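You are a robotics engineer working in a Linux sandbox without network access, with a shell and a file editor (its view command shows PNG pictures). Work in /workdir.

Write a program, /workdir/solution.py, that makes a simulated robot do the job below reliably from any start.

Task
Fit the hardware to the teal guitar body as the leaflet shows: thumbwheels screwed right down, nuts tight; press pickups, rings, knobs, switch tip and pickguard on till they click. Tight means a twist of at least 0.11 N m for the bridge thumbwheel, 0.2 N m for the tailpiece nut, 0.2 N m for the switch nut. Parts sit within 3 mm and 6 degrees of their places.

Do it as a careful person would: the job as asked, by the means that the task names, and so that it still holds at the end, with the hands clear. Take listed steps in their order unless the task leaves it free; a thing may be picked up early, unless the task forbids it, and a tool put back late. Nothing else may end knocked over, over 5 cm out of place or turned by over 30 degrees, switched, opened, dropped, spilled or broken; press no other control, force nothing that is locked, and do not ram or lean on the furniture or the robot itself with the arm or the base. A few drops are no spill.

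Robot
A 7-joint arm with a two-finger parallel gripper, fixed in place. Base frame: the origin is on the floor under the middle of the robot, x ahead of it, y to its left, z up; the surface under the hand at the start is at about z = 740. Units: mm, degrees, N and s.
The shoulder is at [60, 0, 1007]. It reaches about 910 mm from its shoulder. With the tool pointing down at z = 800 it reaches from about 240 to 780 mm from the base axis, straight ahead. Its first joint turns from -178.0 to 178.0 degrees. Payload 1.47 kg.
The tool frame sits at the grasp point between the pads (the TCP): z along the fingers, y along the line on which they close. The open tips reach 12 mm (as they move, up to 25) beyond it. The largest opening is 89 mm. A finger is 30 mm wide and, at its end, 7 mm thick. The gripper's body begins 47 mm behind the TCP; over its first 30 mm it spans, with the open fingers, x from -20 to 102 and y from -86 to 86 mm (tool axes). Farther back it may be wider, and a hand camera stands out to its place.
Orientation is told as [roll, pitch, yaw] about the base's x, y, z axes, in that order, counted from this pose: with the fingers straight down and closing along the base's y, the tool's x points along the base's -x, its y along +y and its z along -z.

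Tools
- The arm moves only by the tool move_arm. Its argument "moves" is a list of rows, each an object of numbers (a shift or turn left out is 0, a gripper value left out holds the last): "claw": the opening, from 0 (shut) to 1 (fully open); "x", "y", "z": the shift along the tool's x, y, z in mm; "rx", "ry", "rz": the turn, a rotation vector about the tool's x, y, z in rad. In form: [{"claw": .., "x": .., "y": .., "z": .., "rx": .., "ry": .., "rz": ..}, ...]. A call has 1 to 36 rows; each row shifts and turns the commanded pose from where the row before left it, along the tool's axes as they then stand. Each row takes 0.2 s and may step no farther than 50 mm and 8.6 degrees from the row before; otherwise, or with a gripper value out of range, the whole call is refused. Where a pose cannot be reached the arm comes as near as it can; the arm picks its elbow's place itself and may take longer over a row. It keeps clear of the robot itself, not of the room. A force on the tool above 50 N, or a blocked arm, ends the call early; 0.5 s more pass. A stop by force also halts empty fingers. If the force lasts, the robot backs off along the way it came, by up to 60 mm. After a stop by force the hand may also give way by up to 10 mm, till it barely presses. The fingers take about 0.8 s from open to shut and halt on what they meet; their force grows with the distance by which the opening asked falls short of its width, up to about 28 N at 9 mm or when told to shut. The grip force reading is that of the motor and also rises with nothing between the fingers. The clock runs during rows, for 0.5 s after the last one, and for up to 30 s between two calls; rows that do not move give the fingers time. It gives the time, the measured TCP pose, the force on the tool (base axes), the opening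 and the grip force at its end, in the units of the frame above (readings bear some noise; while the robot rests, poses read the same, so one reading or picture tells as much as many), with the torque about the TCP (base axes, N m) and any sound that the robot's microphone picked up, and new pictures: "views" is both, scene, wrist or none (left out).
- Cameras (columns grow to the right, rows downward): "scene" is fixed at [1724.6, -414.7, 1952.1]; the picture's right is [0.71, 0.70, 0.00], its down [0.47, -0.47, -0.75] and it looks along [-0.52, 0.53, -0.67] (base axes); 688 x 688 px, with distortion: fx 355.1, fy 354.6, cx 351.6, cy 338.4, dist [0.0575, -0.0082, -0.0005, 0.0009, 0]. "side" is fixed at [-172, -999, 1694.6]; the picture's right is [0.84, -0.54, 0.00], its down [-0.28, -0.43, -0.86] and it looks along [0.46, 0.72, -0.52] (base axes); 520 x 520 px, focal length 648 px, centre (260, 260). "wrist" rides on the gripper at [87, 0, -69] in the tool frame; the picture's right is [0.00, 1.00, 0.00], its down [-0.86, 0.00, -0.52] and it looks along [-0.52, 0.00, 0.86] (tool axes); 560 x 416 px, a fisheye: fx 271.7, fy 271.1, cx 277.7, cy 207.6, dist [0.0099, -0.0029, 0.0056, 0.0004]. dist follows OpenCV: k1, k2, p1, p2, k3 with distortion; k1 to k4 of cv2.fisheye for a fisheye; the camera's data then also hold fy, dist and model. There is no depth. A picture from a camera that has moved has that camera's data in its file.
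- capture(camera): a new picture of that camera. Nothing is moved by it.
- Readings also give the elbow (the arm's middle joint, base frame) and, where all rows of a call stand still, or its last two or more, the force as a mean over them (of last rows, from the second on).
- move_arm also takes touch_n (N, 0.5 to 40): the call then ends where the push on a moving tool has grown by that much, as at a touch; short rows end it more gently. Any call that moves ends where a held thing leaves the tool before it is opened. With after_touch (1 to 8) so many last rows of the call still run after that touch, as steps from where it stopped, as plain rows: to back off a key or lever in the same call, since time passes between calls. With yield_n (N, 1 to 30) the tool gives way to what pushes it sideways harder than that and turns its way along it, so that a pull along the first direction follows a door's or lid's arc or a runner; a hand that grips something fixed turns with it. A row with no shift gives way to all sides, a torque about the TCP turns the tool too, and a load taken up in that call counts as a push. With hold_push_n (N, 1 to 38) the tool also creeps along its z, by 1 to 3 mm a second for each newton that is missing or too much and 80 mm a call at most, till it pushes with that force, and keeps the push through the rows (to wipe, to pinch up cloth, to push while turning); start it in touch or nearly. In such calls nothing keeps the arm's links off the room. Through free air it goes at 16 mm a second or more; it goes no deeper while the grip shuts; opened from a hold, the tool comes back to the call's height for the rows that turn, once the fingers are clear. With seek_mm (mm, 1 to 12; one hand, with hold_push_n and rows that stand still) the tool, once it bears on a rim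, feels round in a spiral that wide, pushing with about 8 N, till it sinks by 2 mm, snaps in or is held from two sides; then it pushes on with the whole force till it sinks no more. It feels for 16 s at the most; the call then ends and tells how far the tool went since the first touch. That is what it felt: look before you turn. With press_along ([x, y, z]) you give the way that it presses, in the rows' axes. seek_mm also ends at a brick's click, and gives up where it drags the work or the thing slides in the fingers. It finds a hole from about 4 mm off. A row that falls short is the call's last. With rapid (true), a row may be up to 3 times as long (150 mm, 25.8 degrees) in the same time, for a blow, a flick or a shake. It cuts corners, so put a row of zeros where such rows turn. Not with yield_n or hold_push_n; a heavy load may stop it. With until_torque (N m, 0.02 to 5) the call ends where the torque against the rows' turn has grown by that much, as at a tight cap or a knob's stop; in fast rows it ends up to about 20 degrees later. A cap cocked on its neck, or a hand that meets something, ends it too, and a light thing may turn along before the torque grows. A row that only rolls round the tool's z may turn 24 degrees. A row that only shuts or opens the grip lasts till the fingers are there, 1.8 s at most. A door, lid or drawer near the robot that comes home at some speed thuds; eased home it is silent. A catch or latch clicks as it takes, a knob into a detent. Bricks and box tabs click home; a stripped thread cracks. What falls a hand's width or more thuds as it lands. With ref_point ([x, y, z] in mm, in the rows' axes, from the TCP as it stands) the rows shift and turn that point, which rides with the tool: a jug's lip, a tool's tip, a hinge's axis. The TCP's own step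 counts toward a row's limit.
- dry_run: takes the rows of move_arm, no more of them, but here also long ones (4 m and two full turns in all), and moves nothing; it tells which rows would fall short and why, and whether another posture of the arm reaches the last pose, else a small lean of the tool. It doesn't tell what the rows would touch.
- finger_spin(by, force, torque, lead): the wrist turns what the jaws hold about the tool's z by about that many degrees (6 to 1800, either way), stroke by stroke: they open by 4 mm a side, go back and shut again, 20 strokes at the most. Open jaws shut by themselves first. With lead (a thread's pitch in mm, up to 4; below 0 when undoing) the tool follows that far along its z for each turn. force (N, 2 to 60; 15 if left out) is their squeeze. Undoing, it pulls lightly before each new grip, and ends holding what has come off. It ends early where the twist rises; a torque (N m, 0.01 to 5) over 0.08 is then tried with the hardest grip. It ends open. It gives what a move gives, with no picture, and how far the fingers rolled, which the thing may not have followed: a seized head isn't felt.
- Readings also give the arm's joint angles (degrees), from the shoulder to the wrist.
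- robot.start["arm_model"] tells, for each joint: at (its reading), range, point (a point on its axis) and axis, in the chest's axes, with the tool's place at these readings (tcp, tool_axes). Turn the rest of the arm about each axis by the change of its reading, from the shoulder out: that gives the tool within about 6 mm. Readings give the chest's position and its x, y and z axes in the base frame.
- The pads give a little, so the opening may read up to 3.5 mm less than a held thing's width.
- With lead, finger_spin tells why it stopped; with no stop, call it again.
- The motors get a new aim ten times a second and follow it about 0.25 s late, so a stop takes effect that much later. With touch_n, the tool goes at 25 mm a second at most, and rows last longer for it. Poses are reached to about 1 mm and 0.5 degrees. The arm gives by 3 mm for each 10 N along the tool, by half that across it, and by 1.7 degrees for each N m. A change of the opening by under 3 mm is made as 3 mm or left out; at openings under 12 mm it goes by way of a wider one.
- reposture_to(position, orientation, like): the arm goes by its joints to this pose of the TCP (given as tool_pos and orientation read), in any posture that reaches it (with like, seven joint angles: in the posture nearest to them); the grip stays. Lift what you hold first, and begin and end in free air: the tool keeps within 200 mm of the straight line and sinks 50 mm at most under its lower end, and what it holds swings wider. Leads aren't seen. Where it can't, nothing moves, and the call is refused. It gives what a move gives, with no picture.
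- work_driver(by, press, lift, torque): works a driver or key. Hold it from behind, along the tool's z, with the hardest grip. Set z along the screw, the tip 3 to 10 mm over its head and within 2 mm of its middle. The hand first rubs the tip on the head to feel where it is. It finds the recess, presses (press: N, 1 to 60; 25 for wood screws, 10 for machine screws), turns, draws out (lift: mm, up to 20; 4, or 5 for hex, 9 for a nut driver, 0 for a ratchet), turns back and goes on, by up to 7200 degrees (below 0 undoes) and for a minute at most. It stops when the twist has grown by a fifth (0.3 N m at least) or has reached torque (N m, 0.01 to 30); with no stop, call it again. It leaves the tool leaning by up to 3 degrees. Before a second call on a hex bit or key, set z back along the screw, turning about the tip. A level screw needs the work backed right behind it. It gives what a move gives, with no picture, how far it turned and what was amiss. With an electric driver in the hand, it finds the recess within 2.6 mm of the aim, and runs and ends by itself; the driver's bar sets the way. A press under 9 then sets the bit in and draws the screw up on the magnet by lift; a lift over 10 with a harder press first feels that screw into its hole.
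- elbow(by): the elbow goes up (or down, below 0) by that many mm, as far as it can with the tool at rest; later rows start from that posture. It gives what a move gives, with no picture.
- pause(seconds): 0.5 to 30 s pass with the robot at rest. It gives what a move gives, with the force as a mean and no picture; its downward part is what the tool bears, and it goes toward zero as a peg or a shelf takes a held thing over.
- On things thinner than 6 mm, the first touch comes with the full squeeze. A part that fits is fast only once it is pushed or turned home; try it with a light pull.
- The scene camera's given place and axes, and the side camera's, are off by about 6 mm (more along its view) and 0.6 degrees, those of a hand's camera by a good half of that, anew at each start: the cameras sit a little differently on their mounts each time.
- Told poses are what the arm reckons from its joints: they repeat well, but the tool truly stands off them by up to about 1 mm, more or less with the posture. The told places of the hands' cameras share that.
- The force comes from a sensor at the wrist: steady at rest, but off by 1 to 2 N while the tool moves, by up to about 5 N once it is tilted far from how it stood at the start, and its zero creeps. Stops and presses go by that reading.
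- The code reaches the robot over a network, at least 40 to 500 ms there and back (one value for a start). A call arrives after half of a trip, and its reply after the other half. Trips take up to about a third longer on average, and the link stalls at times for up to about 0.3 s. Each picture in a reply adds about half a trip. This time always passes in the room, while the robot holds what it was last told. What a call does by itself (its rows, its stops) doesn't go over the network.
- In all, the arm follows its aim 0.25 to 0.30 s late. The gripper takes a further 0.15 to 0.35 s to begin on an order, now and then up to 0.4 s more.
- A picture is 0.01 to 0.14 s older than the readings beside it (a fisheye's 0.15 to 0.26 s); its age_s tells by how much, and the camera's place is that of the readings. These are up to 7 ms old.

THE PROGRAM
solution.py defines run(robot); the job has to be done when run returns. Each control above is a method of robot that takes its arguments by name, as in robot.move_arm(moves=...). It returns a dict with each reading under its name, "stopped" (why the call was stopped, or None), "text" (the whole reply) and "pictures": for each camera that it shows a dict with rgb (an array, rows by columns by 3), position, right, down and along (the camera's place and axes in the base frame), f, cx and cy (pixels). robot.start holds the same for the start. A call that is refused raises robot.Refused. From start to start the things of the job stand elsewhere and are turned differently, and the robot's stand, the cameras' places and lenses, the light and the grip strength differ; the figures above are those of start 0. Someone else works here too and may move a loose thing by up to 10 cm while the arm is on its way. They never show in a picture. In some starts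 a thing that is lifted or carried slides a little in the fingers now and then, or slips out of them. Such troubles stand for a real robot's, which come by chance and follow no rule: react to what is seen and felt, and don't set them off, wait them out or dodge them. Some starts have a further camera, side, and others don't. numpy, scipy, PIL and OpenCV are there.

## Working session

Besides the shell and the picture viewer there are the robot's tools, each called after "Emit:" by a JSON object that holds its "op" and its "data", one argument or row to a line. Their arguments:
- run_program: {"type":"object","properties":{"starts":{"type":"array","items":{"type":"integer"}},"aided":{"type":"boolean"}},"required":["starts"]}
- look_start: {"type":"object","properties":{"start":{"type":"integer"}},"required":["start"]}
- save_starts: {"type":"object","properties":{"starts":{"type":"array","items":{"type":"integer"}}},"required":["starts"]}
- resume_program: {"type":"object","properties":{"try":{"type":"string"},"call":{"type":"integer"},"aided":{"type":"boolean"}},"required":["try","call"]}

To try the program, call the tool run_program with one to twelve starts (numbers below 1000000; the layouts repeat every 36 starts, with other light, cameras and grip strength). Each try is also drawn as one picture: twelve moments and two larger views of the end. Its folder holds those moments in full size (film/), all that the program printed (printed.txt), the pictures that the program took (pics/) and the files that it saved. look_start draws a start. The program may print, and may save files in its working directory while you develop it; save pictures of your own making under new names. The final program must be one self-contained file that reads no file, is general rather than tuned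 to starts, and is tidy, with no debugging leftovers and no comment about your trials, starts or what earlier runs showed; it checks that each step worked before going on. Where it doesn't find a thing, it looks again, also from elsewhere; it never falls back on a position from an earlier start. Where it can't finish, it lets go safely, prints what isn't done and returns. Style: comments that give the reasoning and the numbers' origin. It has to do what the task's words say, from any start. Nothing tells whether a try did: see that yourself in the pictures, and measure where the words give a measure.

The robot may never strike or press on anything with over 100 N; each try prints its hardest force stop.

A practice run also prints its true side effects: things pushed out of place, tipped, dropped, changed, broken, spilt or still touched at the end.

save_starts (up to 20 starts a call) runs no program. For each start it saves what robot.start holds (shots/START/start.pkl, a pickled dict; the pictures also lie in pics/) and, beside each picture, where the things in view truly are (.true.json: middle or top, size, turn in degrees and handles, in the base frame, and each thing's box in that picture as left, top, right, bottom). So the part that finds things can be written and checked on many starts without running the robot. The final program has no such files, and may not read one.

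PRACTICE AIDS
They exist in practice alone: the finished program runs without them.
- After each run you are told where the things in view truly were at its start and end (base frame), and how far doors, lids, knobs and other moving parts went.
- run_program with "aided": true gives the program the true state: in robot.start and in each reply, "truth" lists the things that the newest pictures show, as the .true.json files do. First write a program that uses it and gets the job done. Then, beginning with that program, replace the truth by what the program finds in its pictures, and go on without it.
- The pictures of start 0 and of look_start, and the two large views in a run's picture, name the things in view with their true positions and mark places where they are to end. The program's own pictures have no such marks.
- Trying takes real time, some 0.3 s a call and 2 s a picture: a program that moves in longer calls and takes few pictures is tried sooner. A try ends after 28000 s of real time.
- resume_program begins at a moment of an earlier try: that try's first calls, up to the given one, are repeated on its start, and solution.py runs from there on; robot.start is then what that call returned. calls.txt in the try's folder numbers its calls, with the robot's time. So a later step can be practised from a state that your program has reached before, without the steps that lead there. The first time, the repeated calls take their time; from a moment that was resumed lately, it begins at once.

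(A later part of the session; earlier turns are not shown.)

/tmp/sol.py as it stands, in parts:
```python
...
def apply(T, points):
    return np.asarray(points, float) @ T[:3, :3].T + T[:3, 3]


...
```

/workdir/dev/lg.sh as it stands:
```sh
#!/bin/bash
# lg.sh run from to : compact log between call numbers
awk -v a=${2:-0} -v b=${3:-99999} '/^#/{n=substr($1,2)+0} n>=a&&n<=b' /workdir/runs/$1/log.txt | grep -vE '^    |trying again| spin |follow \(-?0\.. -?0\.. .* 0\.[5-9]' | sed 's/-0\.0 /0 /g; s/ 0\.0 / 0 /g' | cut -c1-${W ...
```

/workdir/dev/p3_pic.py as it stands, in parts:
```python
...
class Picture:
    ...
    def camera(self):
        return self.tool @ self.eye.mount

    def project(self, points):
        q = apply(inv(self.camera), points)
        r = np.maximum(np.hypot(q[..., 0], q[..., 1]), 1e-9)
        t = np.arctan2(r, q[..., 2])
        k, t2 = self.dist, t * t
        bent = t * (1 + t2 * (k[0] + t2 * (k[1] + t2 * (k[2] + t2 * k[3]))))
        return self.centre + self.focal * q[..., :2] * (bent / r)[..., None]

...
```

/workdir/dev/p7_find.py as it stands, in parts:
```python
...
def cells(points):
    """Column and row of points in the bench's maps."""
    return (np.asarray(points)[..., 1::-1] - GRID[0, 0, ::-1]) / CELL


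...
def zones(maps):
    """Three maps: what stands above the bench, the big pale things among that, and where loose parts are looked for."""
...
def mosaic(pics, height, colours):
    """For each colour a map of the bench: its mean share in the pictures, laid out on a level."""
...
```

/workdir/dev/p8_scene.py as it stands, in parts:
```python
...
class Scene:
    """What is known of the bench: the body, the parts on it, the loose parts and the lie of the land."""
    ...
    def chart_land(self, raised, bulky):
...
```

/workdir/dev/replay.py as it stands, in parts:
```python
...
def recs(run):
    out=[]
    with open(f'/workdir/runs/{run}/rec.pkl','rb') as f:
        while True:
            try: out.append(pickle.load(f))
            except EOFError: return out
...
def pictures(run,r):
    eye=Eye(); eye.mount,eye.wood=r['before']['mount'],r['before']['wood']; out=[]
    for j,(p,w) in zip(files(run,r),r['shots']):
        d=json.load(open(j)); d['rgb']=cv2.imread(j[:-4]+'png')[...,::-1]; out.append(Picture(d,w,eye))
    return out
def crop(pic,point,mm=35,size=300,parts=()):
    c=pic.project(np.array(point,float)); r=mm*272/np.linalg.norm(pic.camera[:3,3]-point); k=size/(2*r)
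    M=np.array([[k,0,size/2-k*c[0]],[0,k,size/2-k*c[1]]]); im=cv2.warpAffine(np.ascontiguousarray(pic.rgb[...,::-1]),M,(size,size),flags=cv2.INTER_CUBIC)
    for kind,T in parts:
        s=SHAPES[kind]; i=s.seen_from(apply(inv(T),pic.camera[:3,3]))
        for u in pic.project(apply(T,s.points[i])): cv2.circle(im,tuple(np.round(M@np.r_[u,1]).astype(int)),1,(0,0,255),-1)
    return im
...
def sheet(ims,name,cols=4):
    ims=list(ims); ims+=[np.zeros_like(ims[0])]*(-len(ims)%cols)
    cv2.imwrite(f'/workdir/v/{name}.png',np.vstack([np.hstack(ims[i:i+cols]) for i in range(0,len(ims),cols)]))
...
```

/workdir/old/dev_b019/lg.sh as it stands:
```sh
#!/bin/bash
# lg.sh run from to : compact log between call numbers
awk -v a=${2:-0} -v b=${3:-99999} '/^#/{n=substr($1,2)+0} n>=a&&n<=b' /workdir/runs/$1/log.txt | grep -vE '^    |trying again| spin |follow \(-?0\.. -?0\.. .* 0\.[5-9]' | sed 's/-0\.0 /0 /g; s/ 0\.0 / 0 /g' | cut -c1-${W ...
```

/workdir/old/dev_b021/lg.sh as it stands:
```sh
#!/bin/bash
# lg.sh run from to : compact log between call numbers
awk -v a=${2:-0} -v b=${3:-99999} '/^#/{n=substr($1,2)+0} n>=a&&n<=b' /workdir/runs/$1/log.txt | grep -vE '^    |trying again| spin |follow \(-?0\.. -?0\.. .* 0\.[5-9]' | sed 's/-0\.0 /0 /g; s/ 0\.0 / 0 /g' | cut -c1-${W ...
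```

```bash
cd /workdir; W=170 dev/lg.sh 023_start547 229 700 | grep -vE 'still|down' | head -50; echo; W=170 dev/lg.sh 023_start550 92 680 | grep -vE 'still|down' | head -60
```

```text
#229 t412 inspect thumbwheel (0.0 0 3.8 2.0 4.3 -0.0) 0.61 0.93
#229 t412 nospin [627, -1, 794] tilt 0
#229 t412 ===== thumbwheel real 888 cpu 155 MB 304
#271 t464 survey 
#271 t464 truth thumbwheel [627, -1, 794] tilt 0; [397, -105, 744] tilt 180
#279 t477 close thumbwheel (397.8 -106.1 740.1 0.4 0.2 -2.0) 0.68 0.82 known 0.68 0.82
#279 t477   MISMATCH [397, -105, 744] tilt 180 (array([ 398., -106.,  744.]), 0)
#279 t477 plan thumbwheel 0.85 [7.1] 8 (397.8 -106.2 766.1 -180.0 0 88.0) (702.3 -3.1 816.3 -179.9 0 89.7)
#290 t499 gripped 21.60
#295 t508 DROP thumbwheel 0.89 [702.9 -4.0 846.7]
#295 t508 TROUBLE dropped on purpose
#303 t517 follow (-0.2 1.0 0 0 0.0 0.1) 0.75
#303 t517 inspect thumbwheel (-0.3 -1.6 1.7 -4.3 0.8 -0.1) 0.26 0.50
#345 t568 survey 
#345 t568 truth thumbwheel [627, -1, 794] tilt 0; [714, -21, 788] tilt 0
#355 t589 close thumbwheel (836.5 -23.5 752.2 42.3 7.2 83.5) 0.53 1.00 known 0.46 1.00
#355 t589   MISMATCH [714, -21, 788] tilt 0 (array([839., -23., 755.]), 43)
#355 t589 slide thumbwheel 6.00
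#355 t589 slide thumbwheel -15.00
#355 t589 TROUBLE the thumbwheel can't be taken as it lies
#366 t606 close thumbwheel (840.9 -20.7 747.7 42.7 0.6 91.0) 0.52 1.00 known 0.52 1.00
#366 t606   MISMATCH [714, -21, 788] tilt 0 (array([844., -21., 751.]), 43)
#366 t606 slide thumbwheel 6.00
#366 t606 slide thumbwheel -15.00
#366 t606 TROUBLE the thumbwheel can't be taken as it lies
#409 t662 survey 
#409 t662 truth thumbwheel [627, -1, 794] tilt 0; [714, -21, 788] tilt 0
#418 t676 close thumbwheel (836.9 -23.4 752.0 40.1 -11.2 103.8) 0.53 1.00 known 0.50 1.00
#418 t676   MISMATCH [714, -21, 788] tilt 0 (array([840., -23., 755.]), 41)
#418 t676 slide thumbwheel 6.00
#418 t676 slide thumbwheel -15.00
#418 t676 TROUBLE the thumbwheel can't be taken as it lies
#461 t734 survey 
#461 t734 truth thumbwheel [627, -1, 794] tilt 0; [714, -21, 788] tilt 0
#471 t752 close thumbwheel (836.8 -23.4 752.1 39.5 -11.8 104.0) 0.50 1.00 known 0.50 1.00
#471 t752   MISMATCH [714, -21, 788] tilt 0 (array([839., -23., 755.]), 41)
#471 t752 slide thumbwheel 6.00
#471 t752 slide thumbwheel -15.00
#471 t752 TROUBLE the thumbwheel can't be taken as it lies
#514 t807 survey 
#514 t807 truth thumbwheel [627, -1, 794] tilt 0; [714, -21, 788] tilt 0
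#523 t820 close thumbwheel (836.1 -23.4 752.4 41.1 -10.2 103.7) 0.52 1.00 known 0.52 1.00
#523 t820   MISMATCH [714, -21, 788] tilt 0 (array([839., -23., 755.]), 42)
#523 t820 slide thumbwheel 6.00
#523 t820 slide thumbwheel -15.00
#523 t820 TROUBLE the thumbwheel can't be taken as it lies
#566 t876 survey 
#566 t876 truth thumbwheel [627, -1, 794] tilt 0; [714, -21, 788] tilt 0
#575 t889 close thumbwheel (837.1 -23.3 752.0 40.8 3.1 85.6) 0.51 1.00 known 0.51 1.00
#575 t889   MISMATCH [714, -21, 788] tilt 0 (array([840., -23., 755.]), 41)

#92 t168 inspect tailpiece (1.0 0.2 0.6 0.2 -0.3 0.0) 0.60 0.82
#92 t168 ===== tailpiece nut real 483 cpu 63 MB 294
#100 t179 close tailpiece nut (591.9 376.7 748.0 0.4 0.3 0.2) 0.74 0.90 known 0.74 0.90
#100 t179 plan tailpiece nut 0.57 [10.2] 8 (591.9 376.7 775.8 180.0 0 91.1) (571.6 103.3 829.1 -179.8 0 91.7)
#111 t199 gripped 24.80
#115 t207 DROP tailpiece nut 0.32 [564.7 11.1 863.5]
#115 t207 TROUBLE dropped on purpose
#122 t215 inspect tailpiece nut (-0.4 0.5 3.6 0.3 1.6 0.0) 0.29 0.47
#164 t268 survey 
#164 t268 truth tailpiece nut [569, 80, 790] tilt 0; [591, 315, 754] tilt 0
#171 t293 close tailpiece nut (569.6 79.5 784.0 -1.6 2.4 0.5) 0.72 0.86 known 0.71 0.86
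#171 t293 plan tailpiece nut 0.62 [10.2] 8 (569.9 77.7 811.8 -180.0 0 90.6) (571.1 101.4 829.2 -179.7 -0.1 91.6)
#181 t309 gripped 24.80
#185 t316 DROP tailpiece nut 0.69 [578.8 211.3 862.8]
#185 t316 TROUBLE dropped on purpose
#192 t324 inspect tailpiece nut (1.0 -0.1 -0.1 2.0 -1.0 -0.0) 0.30 0.58
#234 t381 survey 
#234 t381 truth tailpiece nut [575, 162, 790] tilt 0; [591, 315, 754] tilt 0
#241 t402 close tailpiece nut (576.2 162.6 784.3 2.7 -2.0 -1.2) 0.72 0.89 known 0.72 0.89
#241 t402 plan tailpiece nut 0.57 [10.2] 8 (576.0 162.3 812.1 180.0 0 88.8) (571.1 103.4 829.3 -179.7 -0.1 91.7)
#251 t418 gripped 24.80
#255 t425 DROP tailpiece nut 0.68 [568.7 70.1 863.2]
#255 t425 TROUBLE dropped on purpose
#262 t433 inspect tailpiece nut (1.0 -0.3 1.0 -0.9 -3.0 0.0) 0.29 0.54
#304 t486 survey 
#304 t486 truth tailpiece nut [566, 131, 790] tilt 180; [591, 315, 754] tilt 0
#311 t511 close tailpiece nut (566.7 130.9 798.5 -177.3 0 0.7) 0.58 0.80 known 0.58 0.80
#311 t511 plan tailpiece nut 4.91 [3.9] 8 (566.5 147.5 809.5 180.0 -67.3 -89.3) (354.0 -50.8 769.6 -180.0 20.0 -90.0)
#324 t543 gripped 24.80
#342 t574 close tailpiece nut (348.9 -39.5 753.5 90.7 0.7 -179.4) 0.62 0.67 known 0.56 0.65
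#342 t574 plan tailpiece nut 4.85 [5.1] 8 (348.6 -13.5 768.9 180.0 -50.7 -89.4) (355.9 -138.7 770.0 -180.0 28.0 90.7)
#353 t597 gripped 24.80
#371 t630 close tailpiece nut (356.4 -149.9 740.5 5.6 0.3 -0.6) 0.65 0.70 known 0.60 0.71
#371 t630 plan tailpiece nut 0.57 [10.2] 8 (356.4 -150.5 768.3 180.0 0 89.4) (571.1 103.3 829.4 -179.7 -0.1 91.7)
#382 t652 gripped 24.80
#386 t659 DROP tailpiece nut 0.32 [481.3 -2.3 862.1]
#386 t659 TROUBLE dropped on purpose
#393 t668 inspect tailpiece nut (0.4 -0.2 0.4 -0.7 -5.7 -0.1) 0.29 0.49
#435 t720 survey 
#435 t720 truth tailpiece nut 
#443 t736 close tailpiece nut (591.7 314.9 747.7 0.7 -1.4 52.8) 0.78 0.88 known 0.77 0.87
#443 t736 plan tailpiece nut 0.57 [10.2] 8 (591.6 314.7 775.5 180.0 0 142.8) (571.0 103.3 829.4 -179.7 -0.1 91.7)
#454 t754 gripped 24.80
#460 t764 DROP tailpiece nut 0.97 [571.1 103.8 845.5]
#460 t764 TROUBLE dropped on purpose
#468 t773 inspect tailpiece nut (0.6 -0.2 6.3 0 -4.3 0.1) 0.76 0.86
#475 t782 inspect tailpiece nut (0.5 -0.3 6.2 -1.0 -4.3 -0.1) 0.74 0.87
#475 t782 nospin 
#475 t782 TROUBLE nothing between the fingers
#482 t790 inspect tailpiece nut (0.3 0.2 6.2 1.4 -2.6 0.1) 0.71 0.85
#489 t799 inspect tailpiece nut (0.6 -0.3 6.1 -0.9 -4.2 -0.2) 0.74 0.87
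#489 t799 nospin 
#489 t799 TROUBLE nothing between the fingers
#496 t808 inspect tailpiece nut (0.0 0 6.1 0.3 -0.8 0.0) 0.73 0.85
#503 t816 inspect tailpiece nut (0.5 -0.1 6.1 0 -4.1 -0.1) 0.73 0.85
#503 t816 nospin 
#503 t816 TROUBLE nothing between the fingers
#510 t825 inspect tailpiece nut (-0.3 -0.2 6.1 -1.0 1.9 -0.0) 0.68 0.87
#517 t834 inspect tailpiece nut (0.2 -0.1 5.9 -0.6 -3.1 0.1) 0.74 0.87
#517 t834 nospin 
```

```bash
cd /workdir; W=170 dev/lg.sh 023_start549 92 1520 | grep -vE 'still|down 0|gripped|inspect|survey|on purpose' | head -90; echo; W=170 dev/lg.sh 023_start550 660 1100 | grep -E 'truth|close|DROP'
```

```text
#92 t156 ===== switch tip real 502 cpu 65 MB 296
#100 t167 close switch tip (627.3 182.2 754.8 88.2 7.4 75.4) 0.70 0.93 known 0.66 0.92
#100 t167 plan switch tip 1.36 [6.3] 8 (634.3 172.0 776.5 178.2 2.4 75.6) (348.0 -1.0 767.3 180.0 2.4 7.4)
#129 t217 close switch tip (354.1 10.9 746.5 89.3 0.5 7.1) 0.62 0.92 known 0.62 0.91
#129 t217 plan switch tip 5.65 [3.7] 8 (357.1 -13.9 769.1 -180.0 -49.3 97.1) (355.8 -101.4 770.6 180.0 28.0 90.5)
#161 t272 close switch tip (356.1 -117.4 740.8 0.8 -0.2 0.3) 0.58 0.97 known 0.58 0.97
#161 t272 plan switch tip 0.42 [15.0] 8 (356.1 -117.5 766.1 180.0 0 90.3) (520.4 -89.8 827.2 -179.8 -0.2 90.0)
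#175 t298 DROP switch tip 0.07 [355.9 -117.6 818.6]
#226 t357 truth switch tip [356, -117, 750] tilt 0
#234 t371 close switch tip (356.3 -117.5 740.9 0.7 0 0.8) 0.55 0.97 known 0.54 0.97
#234 t371 plan switch tip 0.42 [15.0] 8 (356.3 -117.7 766.1 180.0 0 90.8) (520.4 -89.7 827.2 -179.7 -0.2 90.0)
#240 t380 TROUBLE the switch tip is no longer where it was
#250 t391 close switch tip (346.7 -128.5 739.8 0 -1.5 0.1) 0.12 0.00 known 0.16 0.00
#250 t391   MISMATCH [365, -197, 750] tilt 0 None
#293 t444 truth switch tip [365, -197, 750] tilt 0
#301 t458 close switch tip (365.4 -198.3 740.4 -1.2 0.7 2.0) 0.58 0.99 known 0.58 0.98
#301 t458 plan switch tip 0.42 [15.0] 8 (365.5 -198.1 766.1 180.0 0 92.0) (520.5 -89.9 827.8 -179.6 -0.2 90.0)
#316 t481 move_arm p=[473.6 -121.6 860.1] F=[0.7 -0.1 0.1] w=21.3 heard: thud
#316 t481 DROP switch tip 0.16 [473.6 -122.2 860.1]
#365 t537 truth switch tip [476, -138, 750] tilt 90
#373 t551 close switch tip (484.2 -132.4 750.7 87.1 -4.6 -52.3) 0.58 0.90 known 0.58 0.90
#373 t551 plan switch tip 4.70 [4.3] 8 (460.8 -150.3 770.4 -180.0 -62.1 37.4) (357.5 18.1 770.4 180.0 25.0 85.4)
#405 t603 close switch tip (355.8 -1.1 740.5 -1.1 -0.1 -0.1) 0.58 0.92 known 0.58 0.92
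#405 t603 plan switch tip 0.42 [15.0] 8 (355.8 -0.9 766.1 180.0 0 89.8) (520.6 -89.8 827.7 -179.6 -0.2 90.0)
#420 t630 move_arm p=[527.1 -92.3 860.1] F=[0.6 -0.3 0.4] w=21.3 heard: thud
#420 t630 DROP switch tip 0.31 [527.1 -92.9 860.1]
#469 t686 truth switch tip [477, -66, 754] tilt 0
#477 t705 close switch tip (477.1 -66.6 744.6 0.6 -0.5 0.1) 0.45 0.49 known 0.43 0.48
#477 t705 plan switch tip 0.98 [9.0] 8 (471.2 -68.2 776.1 -180.0 0 -164.9) (514.8 -91.3 833.8 179.7 -0.4 -165.0)
#483 t719 TROUBLE the hand met something on its way down
#527 t771 truth switch tip [477, -66, 754] tilt 0
#535 t783 close switch tip (475.4 -68.2 749.4 1.8 -1.0 0.4) 0.38 0.63 known 0.43 0.51
#535 t783 plan switch tip 0.98 [9.0] 8 (471.0 -68.1 776.1 180.0 0 -164.7) (514.9 -91.4 833.9 179.7 -0.4 -165.0)
#541 t797 TROUBLE the hand met something on its way down
#585 t849 truth switch tip [477, -66, 754] tilt 0
#593 t860 close switch tip (477.4 -66.6 744.3 0.3 -2.1 0.4) 0.47 0.53 known 0.47 0.53
#593 t860 plan switch tip 0.98 [9.0] 8 (471.2 -68.2 776.1 -180.0 0 -164.6) (514.9 -91.2 834.1 179.7 -0.4 -165.0)
#599 t874 TROUBLE the hand met something on its way down
#643 t924 truth switch tip [477, -66, 754] tilt 0
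#651 t936 close switch tip (477.1 -66.8 744.8 0.3 -0.4 0.4) 0.46 0.54 known 0.46 0.54
#651 t936 plan switch tip 0.98 [9.0] 8 (471.2 -68.4 776.1 180.0 0 -164.6) (514.7 -91.3 833.7 179.7 -0.4 -165.0)
#657 t950 TROUBLE the hand met something on its way down
#701 t1003 truth switch tip [477, -66, 754] tilt 0
#709 t1015 close switch tip (477.1 -66.9 744.7 -0.6 -0.2 0.5) 0.45 0.55 known 0.45 0.55
#709 t1015 plan switch tip 1.09 [8.0] 8 (470.3 -68.6 776.1 -180.0 0 -164.5) (513.8 -91.6 833.7 179.6 -0.5 -165.0)
#715 t1029 TROUBLE the hand met something on its way down
#759 t1080 truth switch tip [477, -66, 754] tilt 0
#767 t1092 close switch tip (476.8 -66.5 745.1 0.2 -0.3 0.0) 0.47 0.52 known 0.48 0.50
#767 t1092 plan switch tip 0.98 [9.0] 8 (471.0 -68.1 776.1 180.0 0 -165.0) (514.9 -91.4 833.4 179.6 -0.5 -165.0)
#773 t1106 TROUBLE the hand met something on its way down
#817 t1158 truth switch tip [477, -66, 754] tilt 0
#825 t1170 close switch tip (475.7 -68.4 764.4 -179.5 -1.0 0.3) 0.39 0.63 known 0.47 0.52
#825 t1170 plan switch tip 1.09 [8.0] 8 (470.3 -68.5 776.1 -180.0 0 -164.7) (513.9 -91.7 834.1 179.6 -0.5 -165.0)
#831 t1184 TROUBLE the hand met something on its way down
#875 t1238 truth switch tip [477, -66, 754] tilt 0
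#883 t1250 close switch tip (475.1 -68.5 763.8 -178.3 -2.7 -0.2) 0.41 0.63 known 0.43 0.52
#883 t1250 plan switch tip 1.09 [8.0] 8 (470.2 -68.5 776.1 -180.0 0 -164.1) (514.0 -91.8 834.5 179.6 -0.5 -164.9)
#889 t1265 TROUBLE the hand met something on its way down
#933 t1316 truth switch tip [477, -66, 754] tilt 0
#941 t1328 close switch tip (477.2 -66.4 744.9 0.7 -1.3 0.3) 0.47 0.53 known 0.46 0.53
#941 t1328 plan switch tip 0.98 [9.0] 8 (471.2 -68.2 776.1 -180.0 0 -164.7) (514.9 -91.2 833.6 179.7 -0.5 -165.0)
#948 t1343 TROUBLE the hand met something on its way down
#992 t1397 truth switch tip [477, -66, 754] tilt 0
#1000 t1409 close switch tip (477.3 -66.5 744.6 0.4 -1.9 0.5) 0.45 0.52 known 0.45 0.52
#1000 t1409 plan switch tip 0.98 [9.0] 8 (471.2 -68.2 776.1 180.0 0 -164.5) (514.7 -91.2 833.8 179.7 -0.5 -165.0)
#1006 t1423 TROUBLE the hand met something on its way down
#1050 t1475 truth switch tip [477, -66, 754] tilt 0
#1058 t1488 close switch tip (477.3 -66.7 745.4 -0.2 -1.9 1.0) 0.45 0.54 known 0.45 0.54
#1058 t1488 plan switch tip 1.05 [8.0] 8 (470.2 -68.6 776.1 180.0 0 -164.0) (514.0 -91.6 833.1 179.7 -0.5 -165.0)
#1064 t1503 TROUBLE the hand met something on its way down
#1108 t1554 truth switch tip [477, -66, 754] tilt 0
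#1116 t1566 close switch tip (477.3 -66.5 744.5 1.6 -1.3 1.6) 0.48 0.54 known 0.48 0.55
#1116 t1566 plan switch tip 1.09 [8.0] 8 (470.4 -68.8 776.1 -180.0 0 -163.3) (514.0 -91.6 834.0 179.7 -0.5 -165.0)
#1123 t1581 TROUBLE the hand met something on its way down
#1167 t1630 truth switch tip [477, -66, 754] tilt 0
#1175 t1649 close switch tip (477.0 -66.8 744.6 0.2 0.2 0.2) 0.45 0.56 known 0.45 0.56
#1175 t1649 plan switch tip 0.98 [9.0] 8 (471.2 -68.5 776.1 180.0 0 -164.8) (514.9 -91.3 833.8 179.7 -0.5 -165.0)
#1181 t1663 TROUBLE the hand met something on its way down
#1225 t1718 truth switch tip [477, -66, 754] tilt 0
#1233 t1730 close switch tip (476.5 -66.2 761.6 178.0 -0.7 -0.3) 0.44 0.55 known 0.46 0.54
#1233 t1730   MISMATCH [477, -66, 754] tilt 0 (array([477., -67., 752.]), 178)
#1233 t1730 plan switch tip 4.96 [3.7] 4 (466.1 -83.2 775.2 -178.1 28.6 -119.4) (356.0 -23.1 766.2 -180.0 -60.0 90.0)
#1247 t1758 down 14.74 [0.0] [-2.5 -2.1 1.4]
#1247 t1758 TROUBLE the fingers don't get round the switch tip
#1291 t1809 truth switch tip [477, -66, 754] tilt 0
#1299 t1822 close switch tip (477.3 -67.2 744.9 -0.8 -1.9 2.3) 0.45 0.57 known 0.40 0.56
#1299 t1822 slide switch tip 6.00
#1299 t1822 slide switch tip -15.00
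#1299 t1822 TROUBLE the switch tip can't be taken as it lies
#1342 t1882 truth switch tip [477, -66, 754] tilt 0

#671 t1025 truth tailpiece nut 
#678 t1047 close tailpiece nut (560.0 100.6 807.4 88.7 4.5 101.0) 0.41 0.91 known 0.38 0.87
#686 t1057 close tailpiece nut (402.1 -21.4 754.0 179.8 1.4 1.2) 0.59 0.37 known 0.59 0.37
#717 t1120 close tailpiece nut (356.3 -131.2 753.1 92.4 -16.7 0.9) 0.55 0.72 known 0.50 0.71
#748 t1177 close tailpiece nut (352.8 -0.3 740.2 3.5 -0.2 -47.4) 0.69 0.63 known 0.69 0.61
#763 t1206 DROP tailpiece nut 0.27 [694.8 119.9 861.9]
#812 t1270 truth tailpiece nut [678, 125, 790] tilt 180; [571, 103, 806] tilt 0
#819 t1300 close tailpiece nut (677.8 124.2 798.4 -176.0 -2.0 2.5) 0.60 0.93 known 0.60 0.93
#849 t1365 close tailpiece nut (571.9 103.2 800.1 -0.2 -3.8 1.7) 0.75 0.87 known 0.74 0.85
#865 t1391 DROP tailpiece nut 0.42 [697.8 107.1 862.3]
#914 t1455 truth tailpiece nut [354, -37, 753] tilt 90; [701, 109, 790] tilt 180
#921 t1478 close tailpiece nut (702.0 109.1 797.0 -178.2 -3.4 2.7) 0.61 0.80 known 0.61 0.80
#951 t1559 close tailpiece nut (362.5 -153.7 752.9 90.5 -0.4 -86.8) 0.59 0.67 known 0.58 0.55
#982 t1616 close tailpiece nut (367.2 64.3 740.5 5.0 -0.2 -103.9) 0.69 0.64 known 0.69 0.62
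#997 t1644 DROP tailpiece nut 0.34 [726.5 117.5 862.8]
#1046 t1705 truth tailpiece nut [354, -37, 753] tilt 90; [684, 114, 790] tilt 0
#1053 t1734 close tailpiece nut (684.8 113.7 784.0 1.3 1.7 -102.2) 0.79 0.93 known 0.78 0.92
#1068 t1759 DROP tailpiece nut 0.87 [650.8 107.0 851.3]
```

```bash
cd /workdir; cat dev/replay.py dev/resurvey.py dev/harness.py; ls runs/023_start541 | head; ls runs/023_start541/pics | wc -l; df -h /workdir | tail -1
```

```text
"offline access to recorded surveys and close looks"
from harness import *
import json, glob
@functools.lru_cache(4)
def index(run):
    f=f'/workdir/runs/{run}/index.pkl'
    if os.path.exists(f): return pickle.load(open(f,'rb'))
    ix={}
    for j in sorted(glob.glob(f'/workdir/runs/{run}/pics/*_wrist.json'),key=lambda s:int(os.path.basename(s).split('_')[0])):
        d=json.load(open(j)); ix.setdefault(tuple(np.round(d['position'],1)),[]).append(j)
    pickle.dump(ix,open(f,'wb')); return ix
@functools.lru_cache(3)
def recs(run):
    out=[]
    with open(f'/workdir/runs/{run}/rec.pkl','rb') as f:
        while True:
            try: out.append(pickle.load(f))
            except EOFError: return out
def num(j): return int(os.path.basename(j).split('_')[0])
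def files(run,r):
    ix=index(run); c=[ix[tuple(np.round(p,1))] for p,w in r['shots']]
    sure=[num(x[0]) for x in c if len(x)==1]; ref=np.median(sure) if sure else r['n']
    return [min(x,key=lambda j:abs(num(j)-ref)) for x in c]
def pictures(run,r):
    eye=Eye(); eye.mount,eye.wood=r['before']['mount'],r['before']['wood']; out=[]
    for j,(p,w) in zip(files(run,r),r['shots']):
        d=json.load(open(j)); d['rgb']=cv2.imread(j[:-4]+'png')[...,::-1]; out.append(Picture(d,w,eye))
    return out
def crop(pic,point,mm=35,size=300,parts=()):
    c=pic.project(np.array(point,float)); r=mm*272/np.linalg.norm(pic.camera[:3,3]-point); k=size/(2*r)
    M=np.array([[k,0,size/2-k*c[0]],[0,k,size/2-k*c[1]]]); im=cv2.warpAffine(np.ascontiguousarray(pic.rgb[...,::-1]),M,(size,size),flags=cv2.INTER_CUBIC)
    for kind,T in parts:
        s=SHAPES[kind]; i=s.seen_from(apply(inv(T),pic.camera[:3,3]))
        for u in pic.project(apply(T,s.points[i])): cv2.circle(im,tuple(np.round(M@np.r_[u,1]).astype(int)),1,(0,0,255),-1)
    return im
def label(im,t): cv2.putText(im,t,(3,14),0,0.45,(0,0,0),3); cv2.putText(im,t,(3,14),0,0.45,(255,255,255),1); return im
def sheet(ims,name,cols=4):
    ims=list(ims); ims+=[np.zeros_like(ims[0])]*(-len(ims)%cols)
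    cv2.imwrite(f'/workdir/v/{name}.png',np.vstack([np.hstack(ims[i:i+cols]) for i in range(0,len(ims),cols)]))
def nearest(r,kind,point):
    ts=[t for t in r['truth'] if t['name']==NAMES.get(kind,kind)]
    return min(ts,key=lambda t:np.linalg.norm(np.array(t['centre'])-point),default=None)
RUNS=[os.path.basename(d) for d in sorted(glob.glob('/workdir/runs/021_*'))]
"runs the survey again on recorded pictures"
from evs import *
class FakeArm:
    def __init__(s,pics): s.p=list(pics); s.eye=pics[0].eye
    def orbit(s,*a): out,s.p=s.p[:3],s.p[3:]; return out
def scene_of(r,pics):
    sc=Scene(FakeArm(pics)); b=r['before']; sc.B=r.get('after',b)['B']; sc.fitted=list(b['fitted']); sc.loose=[Part(*p) for p in b['loose']]; sc.find_body=lambda:None
    return sc
def again(run,r,fresh=False):
    sc=scene_of(r,pictures(run,r)); t=time.time()
    if fresh: sc.loose=[]
    else: sc.loose=[p for p in sc.loose if p.kind!=r['kind']]
    wanted=collections.Counter(r['wanted'])
    if not fresh: wanted=collections.Counter(p.kind for p in sc.loose)+collections.Counter({r['kind']:wanted[r['kind']]})
    sc.survey(wanted)
    return sc,time.time()-t
if __name__=='__main__':
    for c in sys.argv[1:]:
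        k,n=c.split(':'); run='021_start'+k; r=[r for r in recs(run) if r['what']=='survey' and r['n']==int(n)][0]
        sc,t=again(run,r); kind=r['kind']
        print(c,kind,'%.0fs'%t,'truth',brief([t for t in r['truth'] if t['name']==NAMES.get(kind,kind)]),'||',*[f"{middle(p).round().astype(int).tolist()} t{angle(p.T[:3,2],Z):.0f} q{p.quality:.2f} h{p.hue:.2f};" for p in sc.loose if p.kind==kind],flush=True)
"development harness: logs notes and calls"
import os; os.environ['OMP_NUM_THREADS']=os.environ['OPENBLAS_NUM_THREADS']='1'
import sys, time, pickle, traceback, fcntl, resource
from p9_job import *
import p8_scene
cv2.setNumThreads(1)
np.set_printoptions(precision=2,suppress=True,linewidth=250)
def show(T): return np.r_[T[:3,3],Rotation.from_matrix(T[:3,:3]).as_euler('xyz',degrees=True)]
def fmt(t):
    if isinstance(t,np.ndarray) and t.shape==(4,4): return '('+' '.join('%.1f'%v for v in show(t))+')'
    if isinstance(t,np.ndarray): return '['+' '.join('%.1f'%v for v in t.ravel())+']'
    if isinstance(t,(float,np.floating)): return '%.2f'%t
    return str(t)
NAMES={'bridge':'guitar bridge','thumbwheel':'bridge thumbwheel','ring':'pickup ring','knob':'dome knob'}
def truth_of(tap,kind=None,last=18):
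    out={}
    for tr in tap.truths[-last:]:
        for t in tr:
            if kind is None or t['name']==NAMES.get(kind,kind): out[(t['name'],)+tuple(np.round(np.array(t['centre'])/3))]=t
    return list(out.values())
def brief(ts): return '; '.join('%s tilt %s'%([round(v) for v in t['centre']],t.get('tilt')) for t in ts)
def record(job,tap,what,k0,before,**more):
    with open('rec.pkl','ab') as f: pickle.dump(dict(what=what,n=tap.n,shots=tap.shots[k0:],before=before,truth=truth_of(tap,None,len(tap.shots)-k0),**more),f)
def tapped(job,tap):
    "records surveys and close looks for replay"
    sc=job.scene; survey,close=sc.survey,sc.close_look
    def small():
        d=state(job); d.pop('land'); d.pop('tall'); d.pop('offsets'); return d
    def s2(wanted,*a):
        k0,b=len(tap.shots),small(); survey(wanted,*a); record(job,tap,'survey',k0,b,wanted=dict(wanted),after=small(),kind=job.kind)
        if job.kind: note('truth',job.kind,brief(truth_of(tap,job.kind)))
    def c2(part,*a):
        k0,b=len(tap.shots),small(); r=close(part,*a); record(job,tap,'close',k0,b,part=tuple(part),result=r and tuple(r))
        ts=sorted(truth_of(tap,part.kind,3),key=lambda t:np.linalg.norm(t['centre']-middle(r or part)))[:1]
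        if ts and (not r or np.linalg.norm(ts[0]['centre']-middle(r))>2.5 or abs((ts[0].get('tilt') or 0)-angle(r.T[:3,2],Z))>6): note('  MISMATCH',brief(ts),r and (middle(r).round(),round(angle(r.T[:3,2],Z))))
        return r
    sc.survey,sc.close_look=s2,c2
class Tap:
    "counts and logs the robot's calls"
    def __init__(s,robot,log): s.r=robot; s.start=robot.start; s.Refused=robot.Refused; s.n=0; s.t=0; s.log=log; s.last=robot.start; s.truth=robot.start.get('truth'); s.shots=[]; s.truths=[]; s.all=open('all.txt','w',buffering=1)
    def __getattr__(s,name):
        def f(**kw):
            try: r=getattr(s.r,name)(**kw)
            except s.Refused as e: print(f'#{s.n} {name} REFUSED {e}',file=s.log); raise
            s.n+=1; s.t=r.get('time_s',s.t)
            if name=='capture':
                s.truth=r.get('truth'); s.shots.append((list(r['pictures']['wrist']['position']),s.last['grip_width'])); s.truths=s.truths[-17:]+[s.truth or []]; return r
            s.last=r
            print(f"#{s.n} t{s.t:.0f} {name} n={len(kw.get('moves',()))} {' '.join(f'{k}={v}' for k,v in kw.items() if k not in ('moves','position','orientation','like','press_along'))} p={fmt(np.array(r['tool_pos']))} o={fmt(np.array(r['orientation']))} F={fmt(np.array(r['force']))} w={r['grip_width']} {str(r['stopped'] or '')[:60]}",file=s.all)
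            extra=[l for l in r['text'].split('\n') if l and not l.startswith(('time_s','tool_pos','orientation','force','mean force','torque','grip','joint','elbow','chest','truth','stops so far')) and 'as was asked' not in l and 'shut on nothing' not in l]
            if extra: print(f"#{s.n} t{s.t:.0f} {name} p={fmt(np.array(r['tool_pos']))} F={fmt(np.array(r['force']))} w={r['grip_width']}",' | '.join(extra)[:260].replace('; the commanded pose is now the measured one',''),file=s.log)
            return r
        return f
def begin(robot):
    log=open('log.txt','w',buffering=1); tap=Tap(robot,log); t0=time.time()
    def hook(*a):
        if a[0]=='=====': save(a[-1],tap); a=a[:-1]+('real %.0f cpu %.0f MB %d'%(time.time()-t0,time.process_time(),resource.getrusage(0).ru_maxrss//1024),)
        if a[0]=='hand':
            T=a[-1]; m=apply(T,SHAPES[a[1]].middle); near=sorted(tap.truth or [],key=lambda t:np.linalg.norm(t['centre']-m))
            a=a[:-1]+((np.array(near[0]['centre'])-m,near[0]['tilt']) if near and np.linalg.norm(near[0]['centre']-m)<25 else ())
        print(f'#{tap.n} t{tap.t:.0f}',*map(fmt,a),file=log)
    NOTES.append(hook)
    return tap,log
def state(job):
    sc=job.scene
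    return dict(mount=job.arm.eye.mount,wood=job.arm.eye.wood,offsets=job.arm.offsets[-20:],B=sc.B,fitted=list(sc.fitted),loose=[tuple(p) for p in sc.loose],land=sc.land.astype('float16'),tall=job.arm.tall)
def save(job,tap): pickle.dump(state(job),open(f'state{tap.n:04d}.pkl','wb'))
def restore(job,path):
    d=pickle.load(open(path,'rb')); sc=job.scene; a=job.arm
    a.eye.mount,a.eye.wood,a.offsets,sc.B,sc.fitted,sc.land,a.tall=d['mount'],d['wood'],d['offsets'],d['B'],d['fitted'],d['land'].astype(float),d['tall']; sc.loose=[Part(*p) for p in d['loose']]
def start_number(): return int(os.getcwd().split('start')[-1].split('_')[0])
def runpic(run,n,state,width=88.8):
    import json
    d=json.load(open(f'/workdir/runs/{run}/pics/{n:03d}_wrist.json')); d['rgb']=cv2.imread(f'/workdir/runs/{run}/pics/{n:03d}_wrist.png')[...,::-1]
    eye=Eye(); eye.mount,eye.wood=state['mount'],state['wood']; return Picture(d,width,eye)
all.txt
calls.txt
film
film.png
log.txt
pics
printed.txt
rec.pkl
solution.py
state0010.pkl
1026
/dev/vda        252G  8.9G   73G  11% /
```

```bash
cd /workdir/dev; cat > /tmp/a.py <<'E'
from replay import *
ims=[]
for run,n,pt,kind in (('023_start541',207,(809,-248,744),'pickguard'),('023_start547',355,(837,-23,752),'thumbwheel'),('023_start549',477,(477,-66,764),'switch tip')):
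    r=[r for r in recs(run) if r['what']=='close' and r['n']==n][0]
    pics=pictures(run,r)
    for p in pics:
        im=crop(p,np.array(pt,float),90 if 'tip' not in kind else 50,400,[(kind,r['result'][1])])
        if 'tip' in kind:
            c=p.project(np.array(pt,float)); rr=50*272/np.linalg.norm(p.camera[:3,3]-pt); k=400/(2*rr)
            o=apply(r['before']['B'],np.c_[OUTLINE,0*OUTLINE[:,0]]); o=np.concatenate([np.linspace(a,b,20) for a,b in zip(o[1:5],o[2:6])])
            for u in p.project(o): cv2.circle(im,tuple(np.round((u-c)*k+200).astype(int)),1,(0,255,255),-1)
        ims.append(im)
sheet(ims,'a',3)
E
python - < /tmp/a.py; grep -E '^#(47[89]|48[0-4]) ' ../runs/023_start549/all.txt
```

```text
#478 t707 move_arm n=4  p=[477.7 -65.9 850.1] o=[-0.1 0.1 -68.9] F=[0.7 -0.4 0.3] w=21.3 
#479 t708 move_arm n=1  p=[478.0 -66.0 860.2] o=[0.0 0.0 -68.9] F=[0.9 -0.7 0.0] w=21.3 
#480 t714 reposture_to n=0  p=[471.8 -67.3 860.4] o=[-0.2 0.0 15.2] F=[0.8 -0.7 -0.5] w=21.3 
#481 t715 move_arm n=2  p=[470.6 -67.9 854.7] o=[-0.2 0.0 15.2] F=[0.7 -0.5 0.0] w=21.3 
#482 t718 move_arm n=13 touch_n=4 p=[471.3 -68.0 809.2] o=[0.2 0.0 15.1] F=[0.3 -0.4 0.0] w=10.1 stopped in row 12: the force on the tool changed by as much 
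#483 t719 move_arm n=4 touch_n=4 p=[471.7 -67.5 809.4] o=[0.2 0.0 15.1] F=[-0.1 -0.6 0.6] w=19.9 stopped in row 2: the force on the tool changed by as much a
#484 t721 move_arm n=5  p=[471.1 -68.1 834.6] o=[0.2 0.0 15.1] F=[0.6 -0.4 -0.2] w=19.9 
```

View /workdir/v/a.png

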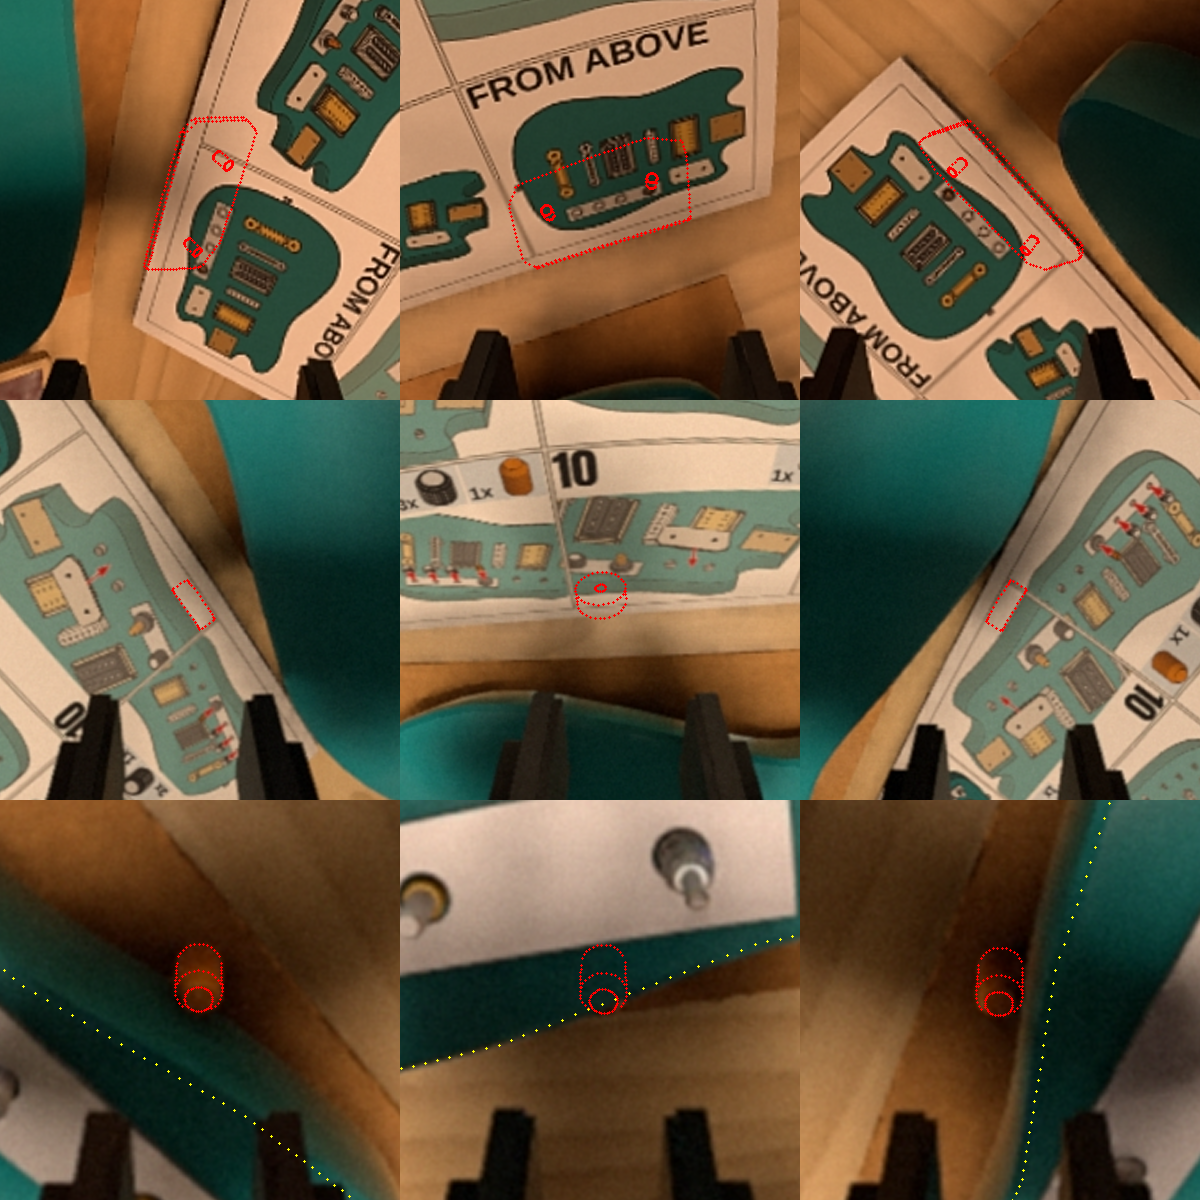

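```bash
cd /workdir/dev; cat > /tmp/a.py <<'E'
from replay import *
ims=[]
for run,n,pt in (('023_start541',197,(809,-248,744)),('023_start547',345,(837,-23,752)),('023_start549',469,(477,-66,764))):
    r=[r for r in recs(run) if r['what']=='survey' and r['n']==n][0]
    pics=pictures(run,r)
    class A: pass
    sc=Scene(A()); sc.B=r['after']['B']
    maps,_=mosaic(pics, TRAY + 4, set(COLOURS.values()) | {"dark", "wood", "teal", "felt"})
    raised,bulky,free=zones(maps); sc.chart_land(raised,bulky)
    im=np.dstack([maps['teal']*255,maps['plain']*255,maps['wood']*120]).astype(np.uint8)
    L=sc.land
    im2=np.dstack([free*120,(L==MAT)*255+(L==TRAY)*120,(L>TRAY)*255]).astype(np.uint8)
    for i in (im,im2): cv2.circle(i,tuple(cells(np.array(pt)).astype(int)),4,(255,255,255),1); ims.append(i)
sheet(ims,'a',2)
E
python - < /tmp/a.py
```

```text
(no output)
```

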